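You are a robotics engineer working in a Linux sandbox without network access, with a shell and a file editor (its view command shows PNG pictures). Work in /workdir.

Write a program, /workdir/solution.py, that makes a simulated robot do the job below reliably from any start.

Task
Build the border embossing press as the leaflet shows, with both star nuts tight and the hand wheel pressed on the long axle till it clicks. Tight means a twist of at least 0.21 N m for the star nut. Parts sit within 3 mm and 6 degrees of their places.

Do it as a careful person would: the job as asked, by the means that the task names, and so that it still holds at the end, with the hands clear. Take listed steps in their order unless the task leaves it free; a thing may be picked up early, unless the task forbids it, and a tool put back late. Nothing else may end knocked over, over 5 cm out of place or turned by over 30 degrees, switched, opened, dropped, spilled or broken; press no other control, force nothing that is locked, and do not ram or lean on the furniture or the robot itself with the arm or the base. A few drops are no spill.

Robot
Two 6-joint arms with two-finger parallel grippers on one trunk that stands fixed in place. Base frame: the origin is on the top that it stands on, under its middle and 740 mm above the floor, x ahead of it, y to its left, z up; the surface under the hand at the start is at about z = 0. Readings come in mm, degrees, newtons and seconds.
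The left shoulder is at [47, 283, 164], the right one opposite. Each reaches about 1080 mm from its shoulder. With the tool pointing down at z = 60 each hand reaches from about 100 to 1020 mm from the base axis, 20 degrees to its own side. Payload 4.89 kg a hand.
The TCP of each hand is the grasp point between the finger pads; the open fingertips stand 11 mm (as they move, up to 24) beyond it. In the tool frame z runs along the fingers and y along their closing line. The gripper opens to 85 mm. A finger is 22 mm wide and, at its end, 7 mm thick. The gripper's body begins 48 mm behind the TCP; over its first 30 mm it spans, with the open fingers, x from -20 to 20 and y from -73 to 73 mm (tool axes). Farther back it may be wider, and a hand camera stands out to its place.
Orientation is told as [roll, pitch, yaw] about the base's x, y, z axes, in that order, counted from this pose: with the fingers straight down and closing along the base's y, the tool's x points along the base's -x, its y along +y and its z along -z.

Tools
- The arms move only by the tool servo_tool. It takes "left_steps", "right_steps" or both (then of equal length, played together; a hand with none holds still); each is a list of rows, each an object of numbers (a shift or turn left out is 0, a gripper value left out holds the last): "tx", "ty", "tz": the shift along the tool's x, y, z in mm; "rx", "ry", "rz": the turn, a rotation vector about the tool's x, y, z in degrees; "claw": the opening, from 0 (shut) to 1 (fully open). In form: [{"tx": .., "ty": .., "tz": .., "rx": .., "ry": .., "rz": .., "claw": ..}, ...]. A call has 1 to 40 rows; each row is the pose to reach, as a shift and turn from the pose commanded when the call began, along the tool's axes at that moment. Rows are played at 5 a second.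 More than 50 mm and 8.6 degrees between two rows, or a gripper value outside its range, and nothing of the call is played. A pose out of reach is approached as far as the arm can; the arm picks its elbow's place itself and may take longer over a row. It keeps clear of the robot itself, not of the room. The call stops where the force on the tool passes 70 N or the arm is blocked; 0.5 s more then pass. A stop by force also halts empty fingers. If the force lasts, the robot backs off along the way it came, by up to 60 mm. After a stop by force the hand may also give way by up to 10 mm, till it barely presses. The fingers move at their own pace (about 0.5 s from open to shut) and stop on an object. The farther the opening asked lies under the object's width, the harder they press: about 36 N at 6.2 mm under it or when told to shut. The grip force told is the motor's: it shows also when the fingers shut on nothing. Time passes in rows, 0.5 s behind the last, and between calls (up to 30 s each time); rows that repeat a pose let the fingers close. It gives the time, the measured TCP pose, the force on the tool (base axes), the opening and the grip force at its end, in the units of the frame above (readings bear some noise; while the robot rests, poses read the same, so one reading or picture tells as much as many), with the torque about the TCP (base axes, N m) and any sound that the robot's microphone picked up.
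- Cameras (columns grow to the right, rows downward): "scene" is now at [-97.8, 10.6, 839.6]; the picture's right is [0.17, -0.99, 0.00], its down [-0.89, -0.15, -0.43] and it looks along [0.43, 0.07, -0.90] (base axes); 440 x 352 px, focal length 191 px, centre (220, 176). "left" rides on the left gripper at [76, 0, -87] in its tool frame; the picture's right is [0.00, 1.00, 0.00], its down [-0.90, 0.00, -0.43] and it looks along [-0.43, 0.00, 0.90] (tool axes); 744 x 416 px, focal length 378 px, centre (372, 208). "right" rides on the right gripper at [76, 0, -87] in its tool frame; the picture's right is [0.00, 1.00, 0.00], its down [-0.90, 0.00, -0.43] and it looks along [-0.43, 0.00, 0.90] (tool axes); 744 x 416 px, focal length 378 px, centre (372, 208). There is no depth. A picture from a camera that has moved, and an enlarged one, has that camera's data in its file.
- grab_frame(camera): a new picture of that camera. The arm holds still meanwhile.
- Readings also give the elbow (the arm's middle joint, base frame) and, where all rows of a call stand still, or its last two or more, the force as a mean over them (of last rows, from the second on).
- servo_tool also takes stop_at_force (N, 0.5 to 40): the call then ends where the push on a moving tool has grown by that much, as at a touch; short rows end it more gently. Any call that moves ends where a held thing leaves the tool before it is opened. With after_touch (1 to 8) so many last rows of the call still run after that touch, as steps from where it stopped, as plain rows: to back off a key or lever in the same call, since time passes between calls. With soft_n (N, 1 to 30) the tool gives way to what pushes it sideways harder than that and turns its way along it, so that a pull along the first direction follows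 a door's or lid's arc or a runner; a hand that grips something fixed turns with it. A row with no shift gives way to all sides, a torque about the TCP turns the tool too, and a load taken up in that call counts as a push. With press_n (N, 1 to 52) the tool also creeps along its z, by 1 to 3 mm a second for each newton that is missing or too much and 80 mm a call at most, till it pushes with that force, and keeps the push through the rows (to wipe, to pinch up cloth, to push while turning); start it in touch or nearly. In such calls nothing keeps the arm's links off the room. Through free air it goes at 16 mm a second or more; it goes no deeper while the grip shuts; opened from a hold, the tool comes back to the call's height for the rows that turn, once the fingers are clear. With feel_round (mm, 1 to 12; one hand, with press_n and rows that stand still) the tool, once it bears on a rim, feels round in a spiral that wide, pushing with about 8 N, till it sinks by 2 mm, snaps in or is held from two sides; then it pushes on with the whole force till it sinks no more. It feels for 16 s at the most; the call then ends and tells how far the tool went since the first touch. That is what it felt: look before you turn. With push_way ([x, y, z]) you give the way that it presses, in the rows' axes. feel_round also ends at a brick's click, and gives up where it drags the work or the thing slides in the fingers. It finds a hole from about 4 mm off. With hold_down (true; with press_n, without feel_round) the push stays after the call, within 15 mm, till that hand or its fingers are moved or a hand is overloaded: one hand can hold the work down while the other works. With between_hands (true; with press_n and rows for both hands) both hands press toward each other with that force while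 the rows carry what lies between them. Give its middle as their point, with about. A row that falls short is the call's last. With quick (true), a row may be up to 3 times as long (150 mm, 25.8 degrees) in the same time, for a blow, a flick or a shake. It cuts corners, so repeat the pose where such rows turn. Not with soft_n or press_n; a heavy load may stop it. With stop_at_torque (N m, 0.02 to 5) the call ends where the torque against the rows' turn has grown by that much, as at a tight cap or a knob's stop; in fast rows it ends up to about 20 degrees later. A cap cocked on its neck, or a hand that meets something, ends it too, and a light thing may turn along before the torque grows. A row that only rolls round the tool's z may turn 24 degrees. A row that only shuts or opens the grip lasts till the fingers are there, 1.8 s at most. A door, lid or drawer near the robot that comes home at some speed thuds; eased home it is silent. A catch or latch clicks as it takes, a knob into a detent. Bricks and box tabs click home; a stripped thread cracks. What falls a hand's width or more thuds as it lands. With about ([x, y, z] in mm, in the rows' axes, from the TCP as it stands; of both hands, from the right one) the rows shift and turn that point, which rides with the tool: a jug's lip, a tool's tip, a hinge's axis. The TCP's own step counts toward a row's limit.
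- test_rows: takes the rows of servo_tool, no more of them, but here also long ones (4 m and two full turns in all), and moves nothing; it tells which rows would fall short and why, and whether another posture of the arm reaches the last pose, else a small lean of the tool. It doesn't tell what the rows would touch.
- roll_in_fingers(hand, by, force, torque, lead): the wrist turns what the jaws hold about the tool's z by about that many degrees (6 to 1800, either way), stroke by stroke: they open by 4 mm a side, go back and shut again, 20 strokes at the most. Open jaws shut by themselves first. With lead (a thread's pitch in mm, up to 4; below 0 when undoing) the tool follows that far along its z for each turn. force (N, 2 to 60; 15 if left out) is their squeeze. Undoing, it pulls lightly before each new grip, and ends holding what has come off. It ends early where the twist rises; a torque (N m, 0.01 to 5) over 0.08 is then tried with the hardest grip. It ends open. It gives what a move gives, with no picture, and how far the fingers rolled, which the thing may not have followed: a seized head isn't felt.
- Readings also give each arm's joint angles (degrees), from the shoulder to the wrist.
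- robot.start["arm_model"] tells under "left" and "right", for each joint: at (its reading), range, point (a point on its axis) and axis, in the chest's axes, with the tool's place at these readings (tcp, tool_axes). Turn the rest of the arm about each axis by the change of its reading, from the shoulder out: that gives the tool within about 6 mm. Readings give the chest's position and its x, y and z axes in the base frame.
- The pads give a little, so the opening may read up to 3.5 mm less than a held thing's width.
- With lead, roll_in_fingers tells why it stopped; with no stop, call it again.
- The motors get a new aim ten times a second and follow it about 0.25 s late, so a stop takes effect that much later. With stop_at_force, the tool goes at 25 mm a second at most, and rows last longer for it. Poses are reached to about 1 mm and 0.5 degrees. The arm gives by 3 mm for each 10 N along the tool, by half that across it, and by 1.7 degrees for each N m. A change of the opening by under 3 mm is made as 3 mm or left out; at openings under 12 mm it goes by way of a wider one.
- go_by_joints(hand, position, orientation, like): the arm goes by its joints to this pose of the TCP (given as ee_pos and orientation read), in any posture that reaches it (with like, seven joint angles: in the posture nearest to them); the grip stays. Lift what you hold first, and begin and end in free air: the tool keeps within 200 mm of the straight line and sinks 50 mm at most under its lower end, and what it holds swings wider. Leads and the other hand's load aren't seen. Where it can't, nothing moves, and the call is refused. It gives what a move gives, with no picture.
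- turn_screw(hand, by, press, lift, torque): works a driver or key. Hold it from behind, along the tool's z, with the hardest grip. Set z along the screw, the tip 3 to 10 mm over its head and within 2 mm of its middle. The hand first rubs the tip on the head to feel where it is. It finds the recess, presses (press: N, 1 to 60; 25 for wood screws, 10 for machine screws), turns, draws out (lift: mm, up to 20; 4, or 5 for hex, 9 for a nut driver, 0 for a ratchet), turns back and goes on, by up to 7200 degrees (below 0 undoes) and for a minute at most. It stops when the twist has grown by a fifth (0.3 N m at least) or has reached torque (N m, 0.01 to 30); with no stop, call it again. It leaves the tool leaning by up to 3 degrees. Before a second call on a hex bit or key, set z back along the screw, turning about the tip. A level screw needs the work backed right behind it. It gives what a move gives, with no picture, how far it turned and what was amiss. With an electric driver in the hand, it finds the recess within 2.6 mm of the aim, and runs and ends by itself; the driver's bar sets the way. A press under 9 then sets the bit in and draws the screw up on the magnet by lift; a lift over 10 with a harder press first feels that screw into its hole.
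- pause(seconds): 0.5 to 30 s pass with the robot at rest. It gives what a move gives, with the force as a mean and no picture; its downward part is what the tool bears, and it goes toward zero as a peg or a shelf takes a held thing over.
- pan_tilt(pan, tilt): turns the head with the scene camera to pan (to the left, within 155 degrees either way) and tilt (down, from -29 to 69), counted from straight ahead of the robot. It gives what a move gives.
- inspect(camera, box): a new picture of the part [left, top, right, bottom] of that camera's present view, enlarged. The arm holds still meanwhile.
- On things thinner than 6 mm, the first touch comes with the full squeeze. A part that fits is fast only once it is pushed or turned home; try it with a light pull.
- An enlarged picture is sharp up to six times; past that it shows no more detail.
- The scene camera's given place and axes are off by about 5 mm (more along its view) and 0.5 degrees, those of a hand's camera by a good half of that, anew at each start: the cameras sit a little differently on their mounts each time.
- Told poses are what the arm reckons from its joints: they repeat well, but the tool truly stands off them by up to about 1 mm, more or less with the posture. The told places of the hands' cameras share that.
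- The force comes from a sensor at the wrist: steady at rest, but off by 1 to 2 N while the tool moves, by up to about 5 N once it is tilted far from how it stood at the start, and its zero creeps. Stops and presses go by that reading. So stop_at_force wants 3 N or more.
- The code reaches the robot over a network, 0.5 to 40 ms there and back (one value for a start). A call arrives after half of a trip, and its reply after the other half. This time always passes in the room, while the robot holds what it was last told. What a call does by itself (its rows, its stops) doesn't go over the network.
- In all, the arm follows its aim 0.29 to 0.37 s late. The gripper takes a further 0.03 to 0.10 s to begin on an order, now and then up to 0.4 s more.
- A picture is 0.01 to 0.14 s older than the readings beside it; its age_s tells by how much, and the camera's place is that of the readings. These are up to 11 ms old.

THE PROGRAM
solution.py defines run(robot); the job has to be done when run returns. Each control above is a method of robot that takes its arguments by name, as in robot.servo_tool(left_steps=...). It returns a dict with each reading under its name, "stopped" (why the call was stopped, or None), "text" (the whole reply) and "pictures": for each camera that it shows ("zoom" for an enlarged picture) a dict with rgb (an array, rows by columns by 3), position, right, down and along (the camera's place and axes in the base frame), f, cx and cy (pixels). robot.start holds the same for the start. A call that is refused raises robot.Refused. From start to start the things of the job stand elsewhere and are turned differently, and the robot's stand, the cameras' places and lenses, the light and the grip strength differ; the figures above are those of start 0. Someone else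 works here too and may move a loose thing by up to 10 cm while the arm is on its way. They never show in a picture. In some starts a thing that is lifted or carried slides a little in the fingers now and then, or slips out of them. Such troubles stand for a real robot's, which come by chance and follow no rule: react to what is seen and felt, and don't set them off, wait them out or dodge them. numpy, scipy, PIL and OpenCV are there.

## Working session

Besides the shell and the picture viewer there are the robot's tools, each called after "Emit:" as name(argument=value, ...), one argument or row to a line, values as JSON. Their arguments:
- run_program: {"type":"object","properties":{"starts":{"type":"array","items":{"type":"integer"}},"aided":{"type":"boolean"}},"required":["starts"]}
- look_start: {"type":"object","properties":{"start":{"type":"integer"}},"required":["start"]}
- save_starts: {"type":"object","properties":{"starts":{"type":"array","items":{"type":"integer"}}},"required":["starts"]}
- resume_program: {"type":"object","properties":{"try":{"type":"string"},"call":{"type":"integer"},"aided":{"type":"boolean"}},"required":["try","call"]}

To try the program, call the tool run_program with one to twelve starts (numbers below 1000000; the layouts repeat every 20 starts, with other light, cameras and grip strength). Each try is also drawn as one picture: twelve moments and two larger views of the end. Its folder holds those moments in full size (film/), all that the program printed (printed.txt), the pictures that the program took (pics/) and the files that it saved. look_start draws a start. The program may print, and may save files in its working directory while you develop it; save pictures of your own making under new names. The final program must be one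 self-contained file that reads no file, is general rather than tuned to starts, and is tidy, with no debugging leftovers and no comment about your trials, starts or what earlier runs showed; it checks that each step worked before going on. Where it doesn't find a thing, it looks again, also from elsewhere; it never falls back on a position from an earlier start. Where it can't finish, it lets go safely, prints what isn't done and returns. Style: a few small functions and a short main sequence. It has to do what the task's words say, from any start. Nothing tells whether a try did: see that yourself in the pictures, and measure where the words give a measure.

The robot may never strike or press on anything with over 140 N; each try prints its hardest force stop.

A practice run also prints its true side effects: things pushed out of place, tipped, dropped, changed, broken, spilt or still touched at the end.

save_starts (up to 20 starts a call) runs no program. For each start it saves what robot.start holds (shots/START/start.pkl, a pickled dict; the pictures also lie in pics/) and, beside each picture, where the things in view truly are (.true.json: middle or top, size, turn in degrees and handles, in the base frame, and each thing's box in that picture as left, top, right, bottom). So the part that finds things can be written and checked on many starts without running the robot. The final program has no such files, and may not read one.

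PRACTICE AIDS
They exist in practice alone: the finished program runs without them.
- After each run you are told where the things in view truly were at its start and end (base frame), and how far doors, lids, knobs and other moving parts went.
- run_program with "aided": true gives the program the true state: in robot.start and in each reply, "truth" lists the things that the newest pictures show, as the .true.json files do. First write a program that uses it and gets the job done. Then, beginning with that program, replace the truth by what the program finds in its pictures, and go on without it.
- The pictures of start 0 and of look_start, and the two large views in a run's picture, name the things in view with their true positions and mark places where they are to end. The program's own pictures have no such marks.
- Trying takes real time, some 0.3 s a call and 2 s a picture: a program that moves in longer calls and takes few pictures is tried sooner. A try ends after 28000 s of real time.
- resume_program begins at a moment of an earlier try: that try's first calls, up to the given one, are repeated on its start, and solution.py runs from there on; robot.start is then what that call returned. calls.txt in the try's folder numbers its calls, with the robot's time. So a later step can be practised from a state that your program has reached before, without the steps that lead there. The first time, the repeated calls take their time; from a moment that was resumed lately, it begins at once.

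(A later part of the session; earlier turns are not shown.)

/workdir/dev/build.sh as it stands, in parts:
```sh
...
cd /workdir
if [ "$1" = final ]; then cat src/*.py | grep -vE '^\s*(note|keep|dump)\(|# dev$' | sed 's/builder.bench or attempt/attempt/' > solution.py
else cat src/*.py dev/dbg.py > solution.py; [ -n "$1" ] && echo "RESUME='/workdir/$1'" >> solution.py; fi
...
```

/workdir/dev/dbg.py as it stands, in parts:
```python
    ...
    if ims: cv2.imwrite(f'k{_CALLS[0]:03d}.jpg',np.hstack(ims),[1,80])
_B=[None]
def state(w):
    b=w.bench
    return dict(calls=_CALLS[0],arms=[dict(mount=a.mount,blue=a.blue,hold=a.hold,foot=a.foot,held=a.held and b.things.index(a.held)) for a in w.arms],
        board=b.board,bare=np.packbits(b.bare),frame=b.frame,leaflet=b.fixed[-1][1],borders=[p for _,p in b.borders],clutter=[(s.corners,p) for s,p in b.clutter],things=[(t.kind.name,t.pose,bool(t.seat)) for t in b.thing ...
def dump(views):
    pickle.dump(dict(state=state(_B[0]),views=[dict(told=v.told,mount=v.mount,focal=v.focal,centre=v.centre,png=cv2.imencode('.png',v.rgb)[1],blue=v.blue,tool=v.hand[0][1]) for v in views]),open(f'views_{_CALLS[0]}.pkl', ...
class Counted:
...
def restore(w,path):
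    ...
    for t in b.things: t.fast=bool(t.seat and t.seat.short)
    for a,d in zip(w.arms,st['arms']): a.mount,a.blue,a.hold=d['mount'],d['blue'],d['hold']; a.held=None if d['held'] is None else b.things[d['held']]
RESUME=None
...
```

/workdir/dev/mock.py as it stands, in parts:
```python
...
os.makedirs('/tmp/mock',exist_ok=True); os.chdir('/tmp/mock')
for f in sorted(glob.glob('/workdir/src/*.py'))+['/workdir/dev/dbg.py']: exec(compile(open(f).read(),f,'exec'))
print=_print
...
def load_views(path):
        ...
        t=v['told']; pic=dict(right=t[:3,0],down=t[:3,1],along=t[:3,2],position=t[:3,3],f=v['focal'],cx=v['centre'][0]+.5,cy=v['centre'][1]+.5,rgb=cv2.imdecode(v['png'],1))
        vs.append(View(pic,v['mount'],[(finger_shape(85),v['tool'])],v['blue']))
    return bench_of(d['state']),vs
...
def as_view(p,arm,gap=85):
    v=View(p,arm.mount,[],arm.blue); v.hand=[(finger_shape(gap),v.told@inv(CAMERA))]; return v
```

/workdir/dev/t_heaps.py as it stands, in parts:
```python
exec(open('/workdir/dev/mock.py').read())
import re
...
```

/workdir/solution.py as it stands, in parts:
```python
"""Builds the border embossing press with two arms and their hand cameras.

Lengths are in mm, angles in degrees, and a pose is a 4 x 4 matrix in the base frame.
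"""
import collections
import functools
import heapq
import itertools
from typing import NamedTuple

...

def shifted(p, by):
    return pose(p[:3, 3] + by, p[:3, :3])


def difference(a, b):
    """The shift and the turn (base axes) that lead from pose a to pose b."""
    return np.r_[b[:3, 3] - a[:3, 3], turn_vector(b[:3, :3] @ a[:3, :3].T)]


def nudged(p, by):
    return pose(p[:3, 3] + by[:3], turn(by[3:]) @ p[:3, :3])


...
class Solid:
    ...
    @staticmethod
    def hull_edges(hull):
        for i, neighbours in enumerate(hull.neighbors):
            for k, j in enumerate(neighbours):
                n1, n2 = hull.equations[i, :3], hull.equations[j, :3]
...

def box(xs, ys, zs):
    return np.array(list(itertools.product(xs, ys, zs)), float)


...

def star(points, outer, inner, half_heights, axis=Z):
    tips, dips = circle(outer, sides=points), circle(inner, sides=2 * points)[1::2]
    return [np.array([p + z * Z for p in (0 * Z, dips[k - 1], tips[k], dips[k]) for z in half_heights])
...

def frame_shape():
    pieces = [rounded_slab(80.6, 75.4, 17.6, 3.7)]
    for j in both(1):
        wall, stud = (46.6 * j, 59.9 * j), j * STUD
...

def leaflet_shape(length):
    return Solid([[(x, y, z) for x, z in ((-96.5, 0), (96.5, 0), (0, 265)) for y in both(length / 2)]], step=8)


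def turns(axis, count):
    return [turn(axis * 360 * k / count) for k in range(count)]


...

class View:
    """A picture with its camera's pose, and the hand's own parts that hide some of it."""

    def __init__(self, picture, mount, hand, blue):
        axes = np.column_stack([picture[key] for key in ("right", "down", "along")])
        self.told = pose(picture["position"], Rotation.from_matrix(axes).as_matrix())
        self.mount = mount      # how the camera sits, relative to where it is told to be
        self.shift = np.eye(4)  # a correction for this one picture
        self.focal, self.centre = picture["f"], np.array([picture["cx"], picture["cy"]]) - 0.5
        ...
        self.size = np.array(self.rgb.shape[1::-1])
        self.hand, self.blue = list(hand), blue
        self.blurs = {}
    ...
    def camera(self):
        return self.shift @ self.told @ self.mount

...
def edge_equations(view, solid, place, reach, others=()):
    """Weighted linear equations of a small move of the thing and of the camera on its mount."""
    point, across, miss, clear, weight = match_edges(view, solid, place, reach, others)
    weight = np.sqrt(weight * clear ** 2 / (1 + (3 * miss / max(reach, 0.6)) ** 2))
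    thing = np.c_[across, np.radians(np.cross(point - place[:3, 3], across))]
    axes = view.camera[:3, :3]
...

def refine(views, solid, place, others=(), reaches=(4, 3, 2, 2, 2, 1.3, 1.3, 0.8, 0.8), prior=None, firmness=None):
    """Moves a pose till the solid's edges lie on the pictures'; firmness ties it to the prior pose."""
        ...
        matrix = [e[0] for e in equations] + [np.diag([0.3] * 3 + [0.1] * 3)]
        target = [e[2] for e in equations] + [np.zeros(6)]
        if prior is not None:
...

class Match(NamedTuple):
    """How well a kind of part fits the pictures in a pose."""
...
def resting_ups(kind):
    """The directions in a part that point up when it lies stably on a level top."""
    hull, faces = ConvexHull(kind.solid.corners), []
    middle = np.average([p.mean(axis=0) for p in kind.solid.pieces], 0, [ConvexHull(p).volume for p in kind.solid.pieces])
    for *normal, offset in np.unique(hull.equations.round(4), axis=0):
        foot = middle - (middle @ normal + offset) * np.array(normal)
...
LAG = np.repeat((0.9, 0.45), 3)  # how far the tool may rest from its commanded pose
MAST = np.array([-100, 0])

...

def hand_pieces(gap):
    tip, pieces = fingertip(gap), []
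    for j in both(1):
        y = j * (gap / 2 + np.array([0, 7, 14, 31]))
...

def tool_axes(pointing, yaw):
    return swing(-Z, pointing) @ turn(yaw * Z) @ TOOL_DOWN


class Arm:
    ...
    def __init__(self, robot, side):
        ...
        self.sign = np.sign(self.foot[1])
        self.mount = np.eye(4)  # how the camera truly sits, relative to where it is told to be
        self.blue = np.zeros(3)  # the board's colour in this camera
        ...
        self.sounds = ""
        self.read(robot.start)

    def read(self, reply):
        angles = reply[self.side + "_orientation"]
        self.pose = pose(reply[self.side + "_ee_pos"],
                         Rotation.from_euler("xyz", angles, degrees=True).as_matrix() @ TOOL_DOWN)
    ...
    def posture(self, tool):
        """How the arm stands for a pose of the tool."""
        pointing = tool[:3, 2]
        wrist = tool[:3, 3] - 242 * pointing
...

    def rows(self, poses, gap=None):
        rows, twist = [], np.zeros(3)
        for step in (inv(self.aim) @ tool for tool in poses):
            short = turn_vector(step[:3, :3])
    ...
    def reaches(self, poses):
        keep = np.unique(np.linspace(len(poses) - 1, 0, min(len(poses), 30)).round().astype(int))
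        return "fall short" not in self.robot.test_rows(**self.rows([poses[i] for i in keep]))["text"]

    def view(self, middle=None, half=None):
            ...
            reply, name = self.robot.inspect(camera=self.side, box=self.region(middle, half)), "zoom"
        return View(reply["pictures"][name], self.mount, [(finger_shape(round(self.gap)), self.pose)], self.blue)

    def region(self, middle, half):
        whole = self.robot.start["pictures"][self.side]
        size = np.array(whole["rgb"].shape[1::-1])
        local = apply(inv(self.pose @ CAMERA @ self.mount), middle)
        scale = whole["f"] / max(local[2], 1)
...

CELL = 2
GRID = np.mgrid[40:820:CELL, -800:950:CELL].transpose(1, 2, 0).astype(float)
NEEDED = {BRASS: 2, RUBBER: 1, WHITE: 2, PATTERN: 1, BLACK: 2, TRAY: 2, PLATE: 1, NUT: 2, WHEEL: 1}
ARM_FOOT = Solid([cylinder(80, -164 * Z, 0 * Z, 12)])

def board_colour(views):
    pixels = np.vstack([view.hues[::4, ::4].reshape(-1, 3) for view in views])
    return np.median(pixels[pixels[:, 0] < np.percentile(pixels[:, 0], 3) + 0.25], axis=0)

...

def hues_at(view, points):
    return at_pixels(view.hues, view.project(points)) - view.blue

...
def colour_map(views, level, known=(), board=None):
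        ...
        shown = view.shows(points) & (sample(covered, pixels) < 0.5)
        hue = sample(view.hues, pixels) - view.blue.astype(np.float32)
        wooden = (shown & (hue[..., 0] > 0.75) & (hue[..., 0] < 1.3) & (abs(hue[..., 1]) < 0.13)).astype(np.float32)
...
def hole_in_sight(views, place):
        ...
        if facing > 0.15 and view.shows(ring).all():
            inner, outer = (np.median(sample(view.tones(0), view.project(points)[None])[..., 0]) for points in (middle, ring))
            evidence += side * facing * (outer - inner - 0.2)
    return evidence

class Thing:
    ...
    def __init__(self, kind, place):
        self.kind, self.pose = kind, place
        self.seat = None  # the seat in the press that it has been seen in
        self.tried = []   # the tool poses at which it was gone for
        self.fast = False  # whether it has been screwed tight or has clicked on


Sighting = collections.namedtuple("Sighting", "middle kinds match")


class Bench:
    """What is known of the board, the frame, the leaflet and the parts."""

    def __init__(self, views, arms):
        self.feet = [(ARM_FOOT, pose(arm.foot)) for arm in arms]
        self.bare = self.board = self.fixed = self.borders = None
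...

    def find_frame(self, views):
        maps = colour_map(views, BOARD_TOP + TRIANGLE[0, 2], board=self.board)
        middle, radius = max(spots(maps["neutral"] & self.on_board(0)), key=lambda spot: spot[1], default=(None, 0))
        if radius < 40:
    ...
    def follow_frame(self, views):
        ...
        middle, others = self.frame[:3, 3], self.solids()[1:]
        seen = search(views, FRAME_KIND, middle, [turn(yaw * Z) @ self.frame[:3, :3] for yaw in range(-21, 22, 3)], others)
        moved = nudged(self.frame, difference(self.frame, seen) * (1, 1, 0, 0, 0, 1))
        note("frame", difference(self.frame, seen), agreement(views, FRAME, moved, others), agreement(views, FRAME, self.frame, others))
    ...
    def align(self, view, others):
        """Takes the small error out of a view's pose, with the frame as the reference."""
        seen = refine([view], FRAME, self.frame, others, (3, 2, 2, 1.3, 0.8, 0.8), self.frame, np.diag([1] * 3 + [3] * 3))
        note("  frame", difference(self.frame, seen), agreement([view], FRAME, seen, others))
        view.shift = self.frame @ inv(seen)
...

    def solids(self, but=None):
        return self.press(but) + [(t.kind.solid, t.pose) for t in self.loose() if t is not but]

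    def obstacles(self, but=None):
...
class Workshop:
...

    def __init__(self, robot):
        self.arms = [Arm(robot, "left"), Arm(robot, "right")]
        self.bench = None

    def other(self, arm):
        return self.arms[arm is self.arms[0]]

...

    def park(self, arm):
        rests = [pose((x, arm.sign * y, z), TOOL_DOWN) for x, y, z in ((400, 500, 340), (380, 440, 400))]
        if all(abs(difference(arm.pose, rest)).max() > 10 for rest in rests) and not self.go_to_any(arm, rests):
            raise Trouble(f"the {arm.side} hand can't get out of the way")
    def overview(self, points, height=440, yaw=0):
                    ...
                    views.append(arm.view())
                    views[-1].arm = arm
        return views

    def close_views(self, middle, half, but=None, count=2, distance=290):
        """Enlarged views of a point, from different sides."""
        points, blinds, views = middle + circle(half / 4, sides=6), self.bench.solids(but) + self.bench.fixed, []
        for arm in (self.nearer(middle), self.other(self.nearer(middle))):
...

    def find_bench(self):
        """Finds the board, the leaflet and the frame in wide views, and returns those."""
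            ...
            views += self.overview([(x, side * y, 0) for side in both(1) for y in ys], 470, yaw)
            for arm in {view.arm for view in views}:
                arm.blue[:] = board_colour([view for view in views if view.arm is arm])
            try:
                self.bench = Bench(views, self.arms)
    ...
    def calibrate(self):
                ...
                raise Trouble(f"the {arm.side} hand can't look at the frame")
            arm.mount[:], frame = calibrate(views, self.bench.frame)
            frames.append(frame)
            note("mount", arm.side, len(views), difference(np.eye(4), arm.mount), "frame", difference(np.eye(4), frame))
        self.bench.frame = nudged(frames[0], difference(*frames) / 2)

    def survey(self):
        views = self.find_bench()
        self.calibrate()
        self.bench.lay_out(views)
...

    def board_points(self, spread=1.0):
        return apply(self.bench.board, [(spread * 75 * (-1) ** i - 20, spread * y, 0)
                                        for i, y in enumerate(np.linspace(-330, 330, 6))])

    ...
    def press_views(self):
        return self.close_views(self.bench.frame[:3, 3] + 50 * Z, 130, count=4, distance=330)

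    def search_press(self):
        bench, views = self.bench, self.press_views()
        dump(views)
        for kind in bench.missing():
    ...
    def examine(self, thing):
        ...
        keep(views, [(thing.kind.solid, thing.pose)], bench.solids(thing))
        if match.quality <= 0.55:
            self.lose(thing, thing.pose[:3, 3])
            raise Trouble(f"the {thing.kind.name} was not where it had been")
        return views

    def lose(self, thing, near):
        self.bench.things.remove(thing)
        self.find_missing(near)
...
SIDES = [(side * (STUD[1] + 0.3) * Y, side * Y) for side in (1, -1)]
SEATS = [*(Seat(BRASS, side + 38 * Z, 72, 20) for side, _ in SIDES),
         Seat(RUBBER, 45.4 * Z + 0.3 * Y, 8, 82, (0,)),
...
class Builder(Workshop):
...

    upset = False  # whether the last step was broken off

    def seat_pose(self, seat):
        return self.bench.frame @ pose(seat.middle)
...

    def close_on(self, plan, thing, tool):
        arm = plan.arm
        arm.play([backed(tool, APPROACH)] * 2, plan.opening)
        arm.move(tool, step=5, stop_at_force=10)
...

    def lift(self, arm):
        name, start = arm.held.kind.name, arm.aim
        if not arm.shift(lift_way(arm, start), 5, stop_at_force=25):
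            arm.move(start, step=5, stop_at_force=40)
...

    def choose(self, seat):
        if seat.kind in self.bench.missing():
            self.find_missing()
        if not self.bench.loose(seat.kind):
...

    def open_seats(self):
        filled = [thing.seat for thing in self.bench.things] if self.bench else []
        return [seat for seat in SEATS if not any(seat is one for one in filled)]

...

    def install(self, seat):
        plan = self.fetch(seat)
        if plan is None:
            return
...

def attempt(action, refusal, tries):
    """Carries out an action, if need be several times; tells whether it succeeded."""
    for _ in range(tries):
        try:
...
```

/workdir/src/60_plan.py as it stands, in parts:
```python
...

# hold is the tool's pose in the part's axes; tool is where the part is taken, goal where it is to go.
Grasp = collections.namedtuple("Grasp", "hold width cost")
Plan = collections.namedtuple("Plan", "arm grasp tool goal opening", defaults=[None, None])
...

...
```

View /workdir/view/a.png

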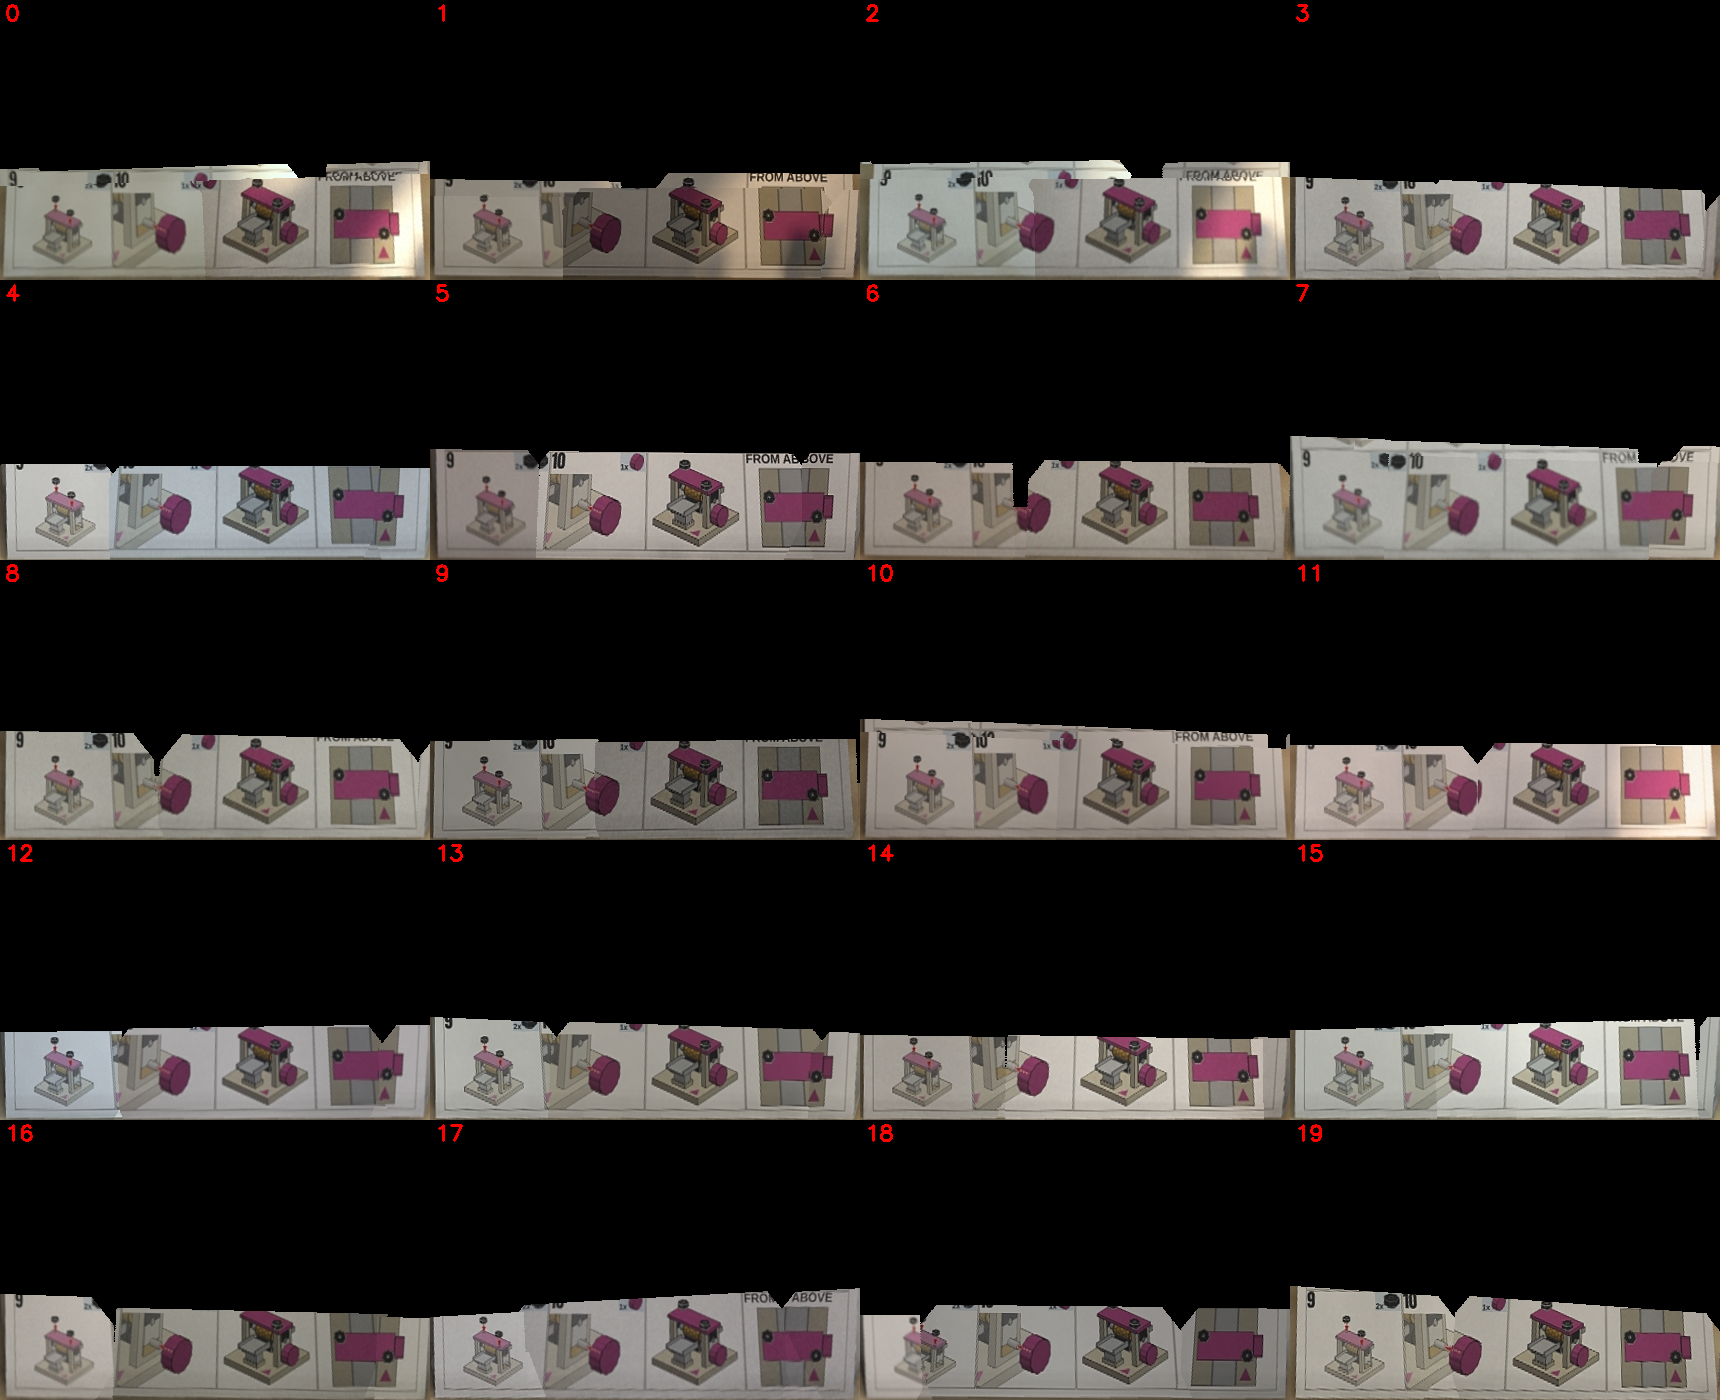

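```bash
cd /workdir; cp -r src /tmp/src_before_tidy; python3 - <<'E'
exec(open('dev/ed.py').read())
# ---- base
between('10','"""Builds','import collections','''"""Builds the border embossing press with two arms and their hand cameras.

Every part has a model of its shape, which is fitted to the edges in the pictures. The parts are built in one by
one in the leaflet's order (SEATS); each is measured in the fingers before it goes in and looked at again once it
is let go. A part that has slipped or been moved is searched for and taken anew.

Lengths are in mm, angles in degrees, and a pose is a 4 x 4 matrix in the base frame.
"""
''')
sub('10','''def nudged(p, by):
''','''def nudged(p, by):
    """The pose after a shift and a turn, given as by difference()."""
''')
sub('10','''def shifted(p, by):
    return pose(p[:3, 3] + by, p[:3, :3])
''','''def shifted(p, by):
    return pose(p[:3, 3] + by, p[:3, :3])


def backed(tool, by):
    """The tool's pose, drawn back along its fingers."""
    return shifted(tool, -by * tool[:3, 2])
''')
sub('60','''def backed(tool, by):
    return shifted(tool, -by * tool[:3, 2])


''','')
# ---- shapes
s=open('src/60_plan.py').read(); a=s.index('def apart('); b=s.index('def lies_on(')
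moved=s[a:b]; open('src/60_plan.py','w').write(s[:a]+s[b:])
sub('20','def box(xs, ys, zs):\n',moved+'def box(xs, ys, zs):\n    """All the points with these coordinates."""\n')
sub('20','''    def hull_edges(hull):
''','''    def hull_edges(hull):
        """The edges of a convex piece: both ends and both face normals."""
''')
sub('25','def star(points, outer, inner, half_heights, axis=Z):\n','''# ---------------------------------------------------------------- the parts of the press

def star(points, outer, inner, half_heights, axis=Z):
    """The convex pieces of a knob with so many points."""
''')
sub('25','''def frame_shape():
''','''def frame_shape():
    """The frame: a slab with two slotted side walls, their studs, and two sockets for the trays."""
''')
sub('25','''def leaflet_shape(length):
''','''def leaflet_shape(length):
    """The leaflet, which stands like a tent."""
''')
sub('25','''def turns(axis, count):
''','''def turns(axis, count):
    """So many rotations, evenly spaced round an axis."""
''')
# ---- views
sub('30','''class View:
    """A picture with its camera's pose, and the hand's own parts that hide some of it."""

    def __init__(self, picture, mount, hand, blue):
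''','''class Lens:
    """What has been found out about one hand's camera; all its views share it."""

    def __init__(self):
        self.mount = np.eye(4)   # how it truly sits, relative to where it is told to be
        self.blue = np.zeros(3)  # the board's colour in it


class View:
    """A picture with its camera's pose, and the hands' own parts that hide some of it."""

    def __init__(self, picture, lens, hand):
''')
sub('30','''        self.mount = mount      # how the camera sits, relative to where it is told to be
''','')
sub('30','self.hand, self.blue = list(hand), blue','self.lens, self.hand = lens, list(hand)')
sub('30','self.told @ self.mount','self.told @ self.lens.mount')
sub('30','''    """Weighted linear equations of a small move of the thing and of the camera on its mount."""
''','''    """Weighted linear equations of the small move that brings a solid's edges onto the picture's."""
''')
between('30','    thing = np.c_[across, np.rad','def refine(','''    return np.c_[across, np.radians(np.cross(point - place[:3, 3], across))] * weight[:, None], miss * weight


''')
sub('30','[e[2] for e in equations]','[e[1] for e in equations]')
sub('35','class Match(NamedTuple):','# ---------------------------------------------------------------- searching pictures for a pose\n\nclass Match(NamedTuple):')
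sub('35','''    hull, faces = ConvexHull(kind.solid.corners), []
    middle = np.average([p.mean(axis=0) for p in kind.solid.pieces], 0, [ConvexHull(p).volume for p in kind.solid.pieces])
''','''    hull, pieces, faces = ConvexHull(kind.solid.corners), kind.solid.pieces, []
    middle = np.average([piece.mean(axis=0) for piece in pieces], 0, [ConvexHull(piece).volume for piece in pieces])
''')
# ---- arms
between('40',"        self.mount = np.eye(4)","        self.read(robot.start)",'''        self.lens = Lens()
        self.held = None  # the part in the fingers
        self.hold = None  # the tool's pose in that part's axes
        self.width = 0    # the gap at which it is held
        self.aim = None   # the pose last commanded, which rows count from
        self.sounds = ""
''')
sub('40','''    def read(self, reply):
''','''    def read(self, reply):
        """Takes in the readings, and notices if the held part has gone."""
''')
sub('40','''    def rows(self, poses, gap=None):
''','''    def rows(self, poses, gap=None):
        """The poses as the servo's rows."""
''')
sub('40','''        keep = np.unique(np.linspace(len(poses) - 1, 0, min(len(poses), 30)).round().astype(int))
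        return "fall short" not in self.robot.test_rows(**self.rows([poses[i] for i in keep]))["text"]
''','''        """Whether the robot says that it can follow the poses."""
        some = np.unique(np.linspace(len(poses) - 1, 0, min(len(poses), 30)).round().astype(int))
        return "fall short" not in self.robot.test_rows(**self.rows([poses[i] for i in some]))["text"]
''')
sub('40','View(reply["pictures"][name], self.mount, [(finger_shape(round(self.gap)), self.pose)], self.blue)','View(reply["pictures"][name], self.lens, [(finger_shape(round(self.gap)), self.pose)])')
sub('40','''    def region(self, middle, half):
''','''    def region(self, middle, half):
        """The box of pixels that shows about half mm around a point."""
''')
sub('40','CAMERA @ self.mount','CAMERA @ self.lens.mount')
sub('40','''def hand_pieces(gap):
''','''def hand_pieces(gap):
    """The convex pieces of the fingers, the gripper's body and the camera."""
''')
sub('40','''def tool_axes(pointing, yaw):
''','''def tool_axes(pointing, yaw):
    """The rotation of a tool that is turned by yaw while it points down, and then swung to point that way."""
''')
sub('40','MAST = np.array([-100, 0])','MAST = np.array([-100, 0])       # where the head stands')
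sub('40','''        """How the arm stands for a pose of the tool."""
''','''        """How the arm stands for a pose of the tool, from the lengths of its links."""
''')
# ---- bench
sub('50','''def board_colour(views):
''','''def board_colour(views):
    """The hue of the coldest pixels, which are the board's."""
''')
sub('50','''def hues_at(view, points):
    return at_pixels(view.hues, view.project(points)) - view.blue''','''def hues_at(view, points):
    return at_pixels(view.hues, view.project(points)) - view.lens.blue''')
sub('50','view.blue.astype','view.lens.blue.astype')
sub('50','''            inner, outer = (np.median(sample(view.tones(0), view.project(points)[None])[..., 0]) for points in (middle, ring))
''','''            inner, outer = (np.median(sample(view.tones(0), view.project(points)[None])[..., 0])
                            for points in (middle, ring))
''')
between('50','        self.seat = None  # the seat','class Bench:','''        self.seat = None   # the seat in the press that it has been seen in
        self.tried = []    # the tool poses at which it was gone for
        self.fast = False  # whether it has been screwed tight or has clicked on


class Sighting(NamedTuple):
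    """A blob of colour that could be one of some kinds of part."""
    middle: np.ndarray
    kinds: list
    match: Match


''')
sub('50','''    def find_frame(self, views):
''','''    def find_frame(self, views):
        """The frame's pose; its pink triangle tells which way round it stands."""
''')
sub('50','''        seen = search(views, FRAME_KIND, middle, [turn(yaw * Z) @ self.frame[:3, :3] for yaw in range(-21, 22, 3)], others)
''','''        rotations = [turn(yaw * Z) @ self.frame[:3, :3] for yaw in range(-21, 22, 3)]
        seen = search(views, FRAME_KIND, middle, rotations, others)
''')
sub('50','''        seen = refine([view], FRAME, self.frame, others, (3, 2, 2, 1.3, 0.8, 0.8), self.frame, np.diag([1] * 3 + [3] * 3))
''','''        firmness = np.diag([1, 1, 1, 3, 3, 3])
        seen = refine([view], FRAME, self.frame, others, (3, 2, 2, 1.3, 0.8, 0.8), self.frame, firmness)
''')
sub('50','''    def solids(self, but=None):
''','''    def solids(self, but=None):
        """The press and the loose parts, as (solid, pose); the frame comes first."""
''')
sub('50','''CELL = 2
GRID = np.mgrid[40:820:CELL, -800:950:CELL].transpose(1, 2, 0).astype(float)
''','''CELL = 2
GRID = np.mgrid[40:820:CELL, -800:950:CELL].transpose(1, 2, 0).astype(float)  # the cells of a map of the table
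''')
# ---- plans
between('60','# hold is the tool','def lies_on(','''APPROACH = 50


class Grasp(NamedTuple):
    """A way to hold a part."""
    hold: np.ndarray  # the tool's pose in the part's axes
    width: float
    cost: float


class Plan(NamedTuple):
    """How a part is to be taken, and where to."""
    arm: Arm
    grasp: Grasp
    tool: np.ndarray         # the tool's pose as it grips
    goal: np.ndarray = None  # the part's pose at the end
    opening: float = None    # the gap on the way in


''')
sub('60','''        yield [[start, between[0]] + [lifted(tool, height) for tool in between] + [between[-1], end] for height in heights]
''','''        yield [[start, between[0], *(lifted(tool, height) for tool in between), between[-1], end] for height in heights]
''')
sub('60','''def tightness(space):
''','''def tightness(space):
    """A cost for passing close to things."""
''')
sub('60','''def room_to_release(arm, tool, width, obstacles):
''','''def room_to_release(arm, tool, width, obstacles):
    """How far the hand keeps from everything as it opens and draws back."""
''')
sub('60','''def rough_cost(plan):
    return (angle(plan.tool[:3, 2], -Z) ** 2 + angle(plan.grasp.hold[:3, 2], -Z) ** 2) / 150


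''','')
sub('60','''def fitting_plans(''','''def leaning_cost(plan, up):
    """A cost for a tool that leans as it takes a part, or as it puts it down with that side up."""
    return (angle(plan.tool[:3, 2], -Z) ** 2 + angle(plan.grasp.hold[:3, 2], -up) ** 2) / 150


def fitting_plans(''')
sub('60','cost + rough_cost(plan), plan)','cost + leaning_cost(plan, Z), plan)')
sub('60','''        yield from cheapest([(cost + (angle(plan.tool[:3, 2], -Z) ** 2 + lean ** 2) / 150 + angle(up, Z), (plan, up))
                             for cost, plan in takes for up in group
                             if (lean := angle(plan.grasp.hold[:3, 2], -up)) < 65], rate)
''','''        yield from cheapest([(cost + leaning_cost(plan, up) + angle(up, Z), (plan, up))
                             for cost, plan in takes for up in group if angle(plan.grasp.hold[:3, 2], -up) < 65], rate)
''')
# ---- workshop
sub('70','''                    views[-1].arm = arm
''','')
sub('70','''            for arm in {view.arm for view in views}:
                arm.blue[:] = board_colour([view for view in views if view.arm is arm])
''','''            for lens in {view.lens for view in views}:
                lens.blue = board_colour([view for view in views if view.lens is lens])
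''')
sub('70','arm.mount[:], frame','arm.lens.mount, frame')
sub('70','difference(np.eye(4), arm.mount)','difference(np.eye(4), arm.lens.mount)')
between('70','        points, blinds, views = middle + circle','    def find_bench(','''        def cost(arm, slant, tool):
            return awkwardness(arm, tool) + abs(slant - 30) / 5 + 20 * hidden(points, eye_of(tool), blinds).mean()

        def is_new(tool):
            return all(angle(eye_of(tool) - middle, view.eye - middle) > 38 for view in views)

        points, blinds, views = middle + circle(half / 4, sides=6), self.bench.solids(but) + self.bench.fixed, []
        looks = [(slant, looking(middle, away, slant, yaw)) for slant in (25, 40, 10) for yaw in range(-150, 181, 30)]
        for arm in (self.nearer(middle), self.other(self.nearer(middle))):
            tools = [tool for _, tool in sorted(looks, key=lambda look: cost(arm, *look))]
            while len(views) < count:
                self.park(self.other(arm))
                if not self.go_to_any(arm, filter(is_new, tools)):
                    break
                views.append(arm.view(middle, half))
        return views

''')
sub('70','count=2, distance=290','count=2, away=290')
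sub('70','count=4, distance=330','count=4, away=330')
sub('70','''    def park(self, arm):
''','''    def park(self, arm):
        """Takes an empty hand up and out of the way."""
''')
sub('70','''    def survey(self):
''','''    def survey(self):
        """Finds the board, the frame, the leaflet and all the parts."""
''')
sub('70','''    def board_points(self, spread=1.0):
''','''    def board_points(self, spread=1.0):
        """Points that zigzag along the board."""
''')
sub('70','''    def search_press(self):
''','''    def search_press(self):
        """Looks for missing parts on, in and beside the press."""
''')
sub('70','''        if match.quality <= 0.55:
            self.lose(thing, thing.pose[:3, 3])
''','''        if match.quality <= 0.55:
            bench.things.remove(thing)
            self.find_missing(thing.pose[:3, 3])
''')
between('70','''
    def lose(self''',None,'')
# ---- building
sub('80','''    def close_on(self, plan, thing, tool):
''','''    def close_on(self, plan, thing, tool):
        """Goes in and shuts the fingers; they have to stop at the part's width."""
''')
sub('80','''    def lift(self, arm):
''','''    def lift(self, arm):
        """Lifts the held part; lets go of it again if it is caught."""
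''')
sub('80','''    def choose(self, seat):
''','''    def choose(self, seat):
        """The loose part for a seat: the nearest of those that have given the least trouble."""
''')
sub('80','''    def open_seats(self):
''','''    def open_seats(self):
        """The seats still to be filled, in their order."""
''')
sub('80','''    def install(self, seat):
''','''    def install(self, seat):
        """Fills one seat, and makes sure by sight that the part sits in it."""
''')
sub('80','''    upset = False  # whether the last step was broken off

''','''    def __init__(self, robot):
        super().__init__(robot)
        self.faults = Trouble, robot.Refused, ValueError  # the last comes from a fit that had nothing to go on
        self.upset = False                                # whether the last step was broken off

''')
between('80','''

def attempt(action''',None,'''
    def attempt(self, action, tries):
        """Carries out an action, if need be several times; tells whether it succeeded."""
        for _ in range(tries):
            try:
                action()
                return True
            except self.faults as fault:
                print(f"Hitch: {fault}.")
                note("TRACE", trace(fault))
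        return False

    def build(self):
        """Fills seat after seat, till all are filled or one can't be."""
        for _ in range(2 * len(SEATS)):
            if not self.open_seats() or not self.attempt(self.next_step, 12):
                break

    def withdraw(self):
        """Lays down whatever is still held, and takes the hands out of the way."""
        self.attempt(self.free_hands, 3)
        for arm in self.arms:
            if not arm.held:
                self.attempt(functools.partial(self.park, arm), 2)


def run(robot):
    robot = Counted(robot)  # dev
    builder = Builder(robot)
    resume(builder)  # dev
    if builder.bench or builder.attempt(builder.survey, 2):
        builder.build()
    builder.withdraw()
    to_do = ", ".join(seat.kind.name for seat in builder.open_seats())
    print(f"Not done: {to_do}." if to_do else "The press is built.")
''')
sub('80','''SEATS = [*(Seat(BRASS''','''# The leaflet's steps, in its order.
SEATS = [*(Seat(BRASS''')
# ---- dev tools
sub('dev/dbg.py','dict(mount=a.mount,blue=a.blue,','dict(mount=a.lens.mount,blue=a.lens.blue,')
sub('dev/dbg.py','mount=v.mount,','mount=v.lens.mount,'); sub('dev/dbg.py','blue=v.blue,','blue=v.lens.blue,')
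sub('dev/dbg.py','a.mount,a.blue,a.hold=','a.lens.mount,a.lens.blue,a.hold=')
sub('dev/dbg.py','_B=[None]','''_B=[None]
def trace(e):
    import traceback
    return ''.join(traceback.format_exception(e)) if isinstance(e,ValueError) else \'\'''')
sub('dev/mock.py',"vs.append(View(pic,v['mount'],[(finger_shape(85),v['tool'])],v['blue']))","L=Lens(); L.mount,L.blue=v['mount'],v['blue']; vs.append(View(pic,L,[(finger_shape(85),v['tool'])]))")
sub('dev/mock.py',"View(p,arm.mount,[],arm.blue)","View(p,arm.lens,[])")
sub('dev/build.sh',"s/builder.bench or attempt/attempt/","s/builder.bench or builder.attempt/builder.attempt/")
E
grep -n "\.mount\|\.blue\b" src/*.py dev/x_drop.py | grep -v lens; grep -n "edge_equations\|collections\." src/*.py
dev/build.sh final; awk 'length>120{print FNR": "length": "$0}' solution.py; python3 - <<'E'
import ast,re,builtins
src=open('/workdir/solution.py').read(); t=ast.parse(src)
names=[n.name for n in ast.walk(t) if isinstance(n,(ast.FunctionDef,ast.ClassDef))]+[x.id for n in t.body if isinstance(n,ast.Assign) for y in n.targets for x in ast.walk(y) if isinstance(x,ast.Name)]
print('unused',[n for n in set(names) if len(re.findall(r'\b'+n+r'\b',src))<2])
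for f in ast.walk(t):
    if isinstance(f,ast.FunctionDef):
        st={x.id for x in ast.walk(f) if isinstance(x,ast.Name) and isinstance(x.ctx,ast.Store)}|{a.arg for a in f.args.args}; ld={x.id for x in ast.walk(f) if isinstance(x,ast.Name) and isinstance(x.ctx,ast.Load)}
        if st-ld-{'_','self'}: print(f.name,st-ld-{'_','self'})
defined=set(names)|set(dir(builtins))|{x.id for x in ast.walk(t) if isinstance(x,ast.Name) and isinstance(x.ctx,ast.Store)}|{a.arg for a in ast.walk(t) if isinstance(a,ast.arg)}|{(a.asname or a.name) for n in ast.walk(t) if isinstance(n,(ast.Import,ast.ImportFrom)) for a in n.names}
print('undefined',{x.id for x in ast.walk(t) if isinstance(x,ast.Name)}-defined)
print('longest',sorted(((f.end_lineno-f.lineno+1,f.name) for f in ast.walk(t) if isinstance(f,ast.FunctionDef)),reverse=True)[:8])
print([m.start() for m in re.finditer(r'\n\n\n\n',src)], [src[:m.start()].count('\n') for m in re.finditer(r'[^\n]\n\n?(def |class |# -----)',src) if not re.search(r'(^@|# ----)',src[:m.start()+1].split('\n')[-1])])
E
```

```text
src/30_fit.py:7:        self.mount = np.eye(4)   # how it truly sits, relative to where it is told to be
src/30_fit.py:8:        self.blue = np.zeros(3)  # the board's colour in it
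src/30_fit.py:119:def edge_equations(view, solid, place, reach, others=()):
src/30_fit.py:129:        equations = [edge_equations(view, solid, place, reach, others) for view in views]
src/50_bench.py:54:    votes, seen = collections.defaultdict(float), 0
2043 solution.py
unused ['run']
undefined {'fault', 'trouble'}
longest [(25, 'install'), (24, 'slide_in'), (23, 'search'), (22, 'posture'), (21, 'clear_ways'), (20, 'heaps'), (19, 'visible_edges'), (19, 'staging_plans')]
[] [1638]
```

```bash
cd /workdir; sed -n 1630,1645p solution.py; grep -n "note\|keep(\|dump\|dev\b\|trace\|Counted\|resume\|save" solution.py; tail -50 solution.py; diff <(cat /tmp/src_before_tidy/30_fit.py) src/30_fit.py
```

```text
        for one in bench.neighbours(thing, 30) + [thing]:
            shown = [view for view in views if view.shows(one.pose[:3, 3], 30)]
            match = bench.identify(shown, [one.kind], one.pose[:3, 3], one) if len(shown) == len(views) else NO_MATCH
            if match.quality > 0.55:
                one.pose = match.pose
        if match.quality <= 0.55:
            bench.things.remove(thing)
            self.find_missing(thing.pose[:3, 3])
            raise Trouble(f"the {thing.kind.name} was not where it had been")
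        return views
# ---------------------------------------------------------------- building

class Seat(NamedTuple):
    """A part's place in the press and how it gets there, in the frame's axes."""
    kind: Kind
    middle: np.ndarray
1022:        """Takes note if the frame, with what is in it, has been pushed about."""
        """Sets things in order after a step that went wrong."""
        at_press = any(self.bench.near_press(arm.pose[:3, 3], 200) for arm in self.arms)
        fallen = self.free_hands()
        if fallen is not None:
            self.find_missing(fallen)
        if at_press:
            self.review()

    def next_step(self):
        """Builds the next part in, and looks the press over after the last one."""
        if self.upset:
            self.recover()
        self.upset = True
        for seat in self.open_seats()[:1]:
            self.install(seat)
        if not self.open_seats():
            self.review()
        self.upset = False

    def attempt(self, action, tries):
        """Carries out an action, if need be several times; tells whether it succeeded."""
        for _ in range(tries):
            try:
                action()
                return True
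            except self.faults as fault:
                print(f"Hitch: {fault}.")
        return False

    def build(self):
        """Fills seat after seat, till all are filled or one can't be."""
        for _ in range(2 * len(SEATS)):
            if not self.open_seats() or not self.attempt(self.next_step, 12):
                break

    def withdraw(self):
        """Lays down whatever is still held, and takes the hands out of the way."""
        self.attempt(self.free_hands, 3)
        for arm in self.arms:
            if not arm.held:
                self.attempt(functools.partial(self.park, arm), 2)


def run(robot):
    builder = Builder(robot)
    if builder.attempt(builder.survey, 2):
        builder.build()
    builder.withdraw()
    to_do = ", ".join(seat.kind.name for seat in builder.open_seats())
    print(f"Not done: {to_do}." if to_do else "The press is built.")
2a3,10
> class Lens:
>     """What has been found out about one hand's camera; all its views share it."""
> 
>     def __init__(self):
>         self.mount = np.eye(4)   # how it truly sits, relative to where it is told to be
>         self.blue = np.zeros(3)  # the board's colour in it
> 
> 
4c12
<     """A picture with its camera's pose, and the hand's own parts that hide some of it."""
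---
>     """A picture with its camera's pose, and the hands' own parts that hide some of it."""
6c14
<     def __init__(self, picture, mount, hand, blue):
---
>     def __init__(self, picture, lens, hand):
9d16
<         self.mount = mount      # how the camera sits, relative to where it is told to be
14c21
<         self.hand, self.blue = list(hand), blue
---
>         self.lens, self.hand = lens, list(hand)
19c26
<         return self.shift @ self.told @ self.mount
---
>         return self.shift @ self.told @ self.lens.mount
113c120
<     """Weighted linear equations of a small move of the thing and of the camera on its mount."""
---
>     """Weighted linear equations of the small move that brings a solid's edges onto the picture's."""
116,119c123
<     thing = np.c_[across, np.radians(np.cross(point - place[:3, 3], across))]
<     axes = view.camera[:3, :3]
<     camera = -np.c_[across @ axes, np.radians(np.cross(point - view.eye, across)) @ axes]
<     return thing * weight[:, None], camera * weight[:, None], miss * weight
---
>     return np.c_[across, np.radians(np.cross(point - place[:3, 3], across))] * weight[:, None], miss * weight
127c131
<         target = [e[2] for e in equations] + [np.zeros(6)]
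---
>         target = [e[1] for e in equations] + [np.zeros(6)]
```

```bash
cd /workdir; python3 - <<'E'
s=open('src/70_shop.py').read().rstrip('\n')+'\n\n\n'; open('src/70_shop.py','w').write(s)
E
dev/build.sh final; cp solution.py dev/final_v1.py
```

```text
2045 solution.py
```

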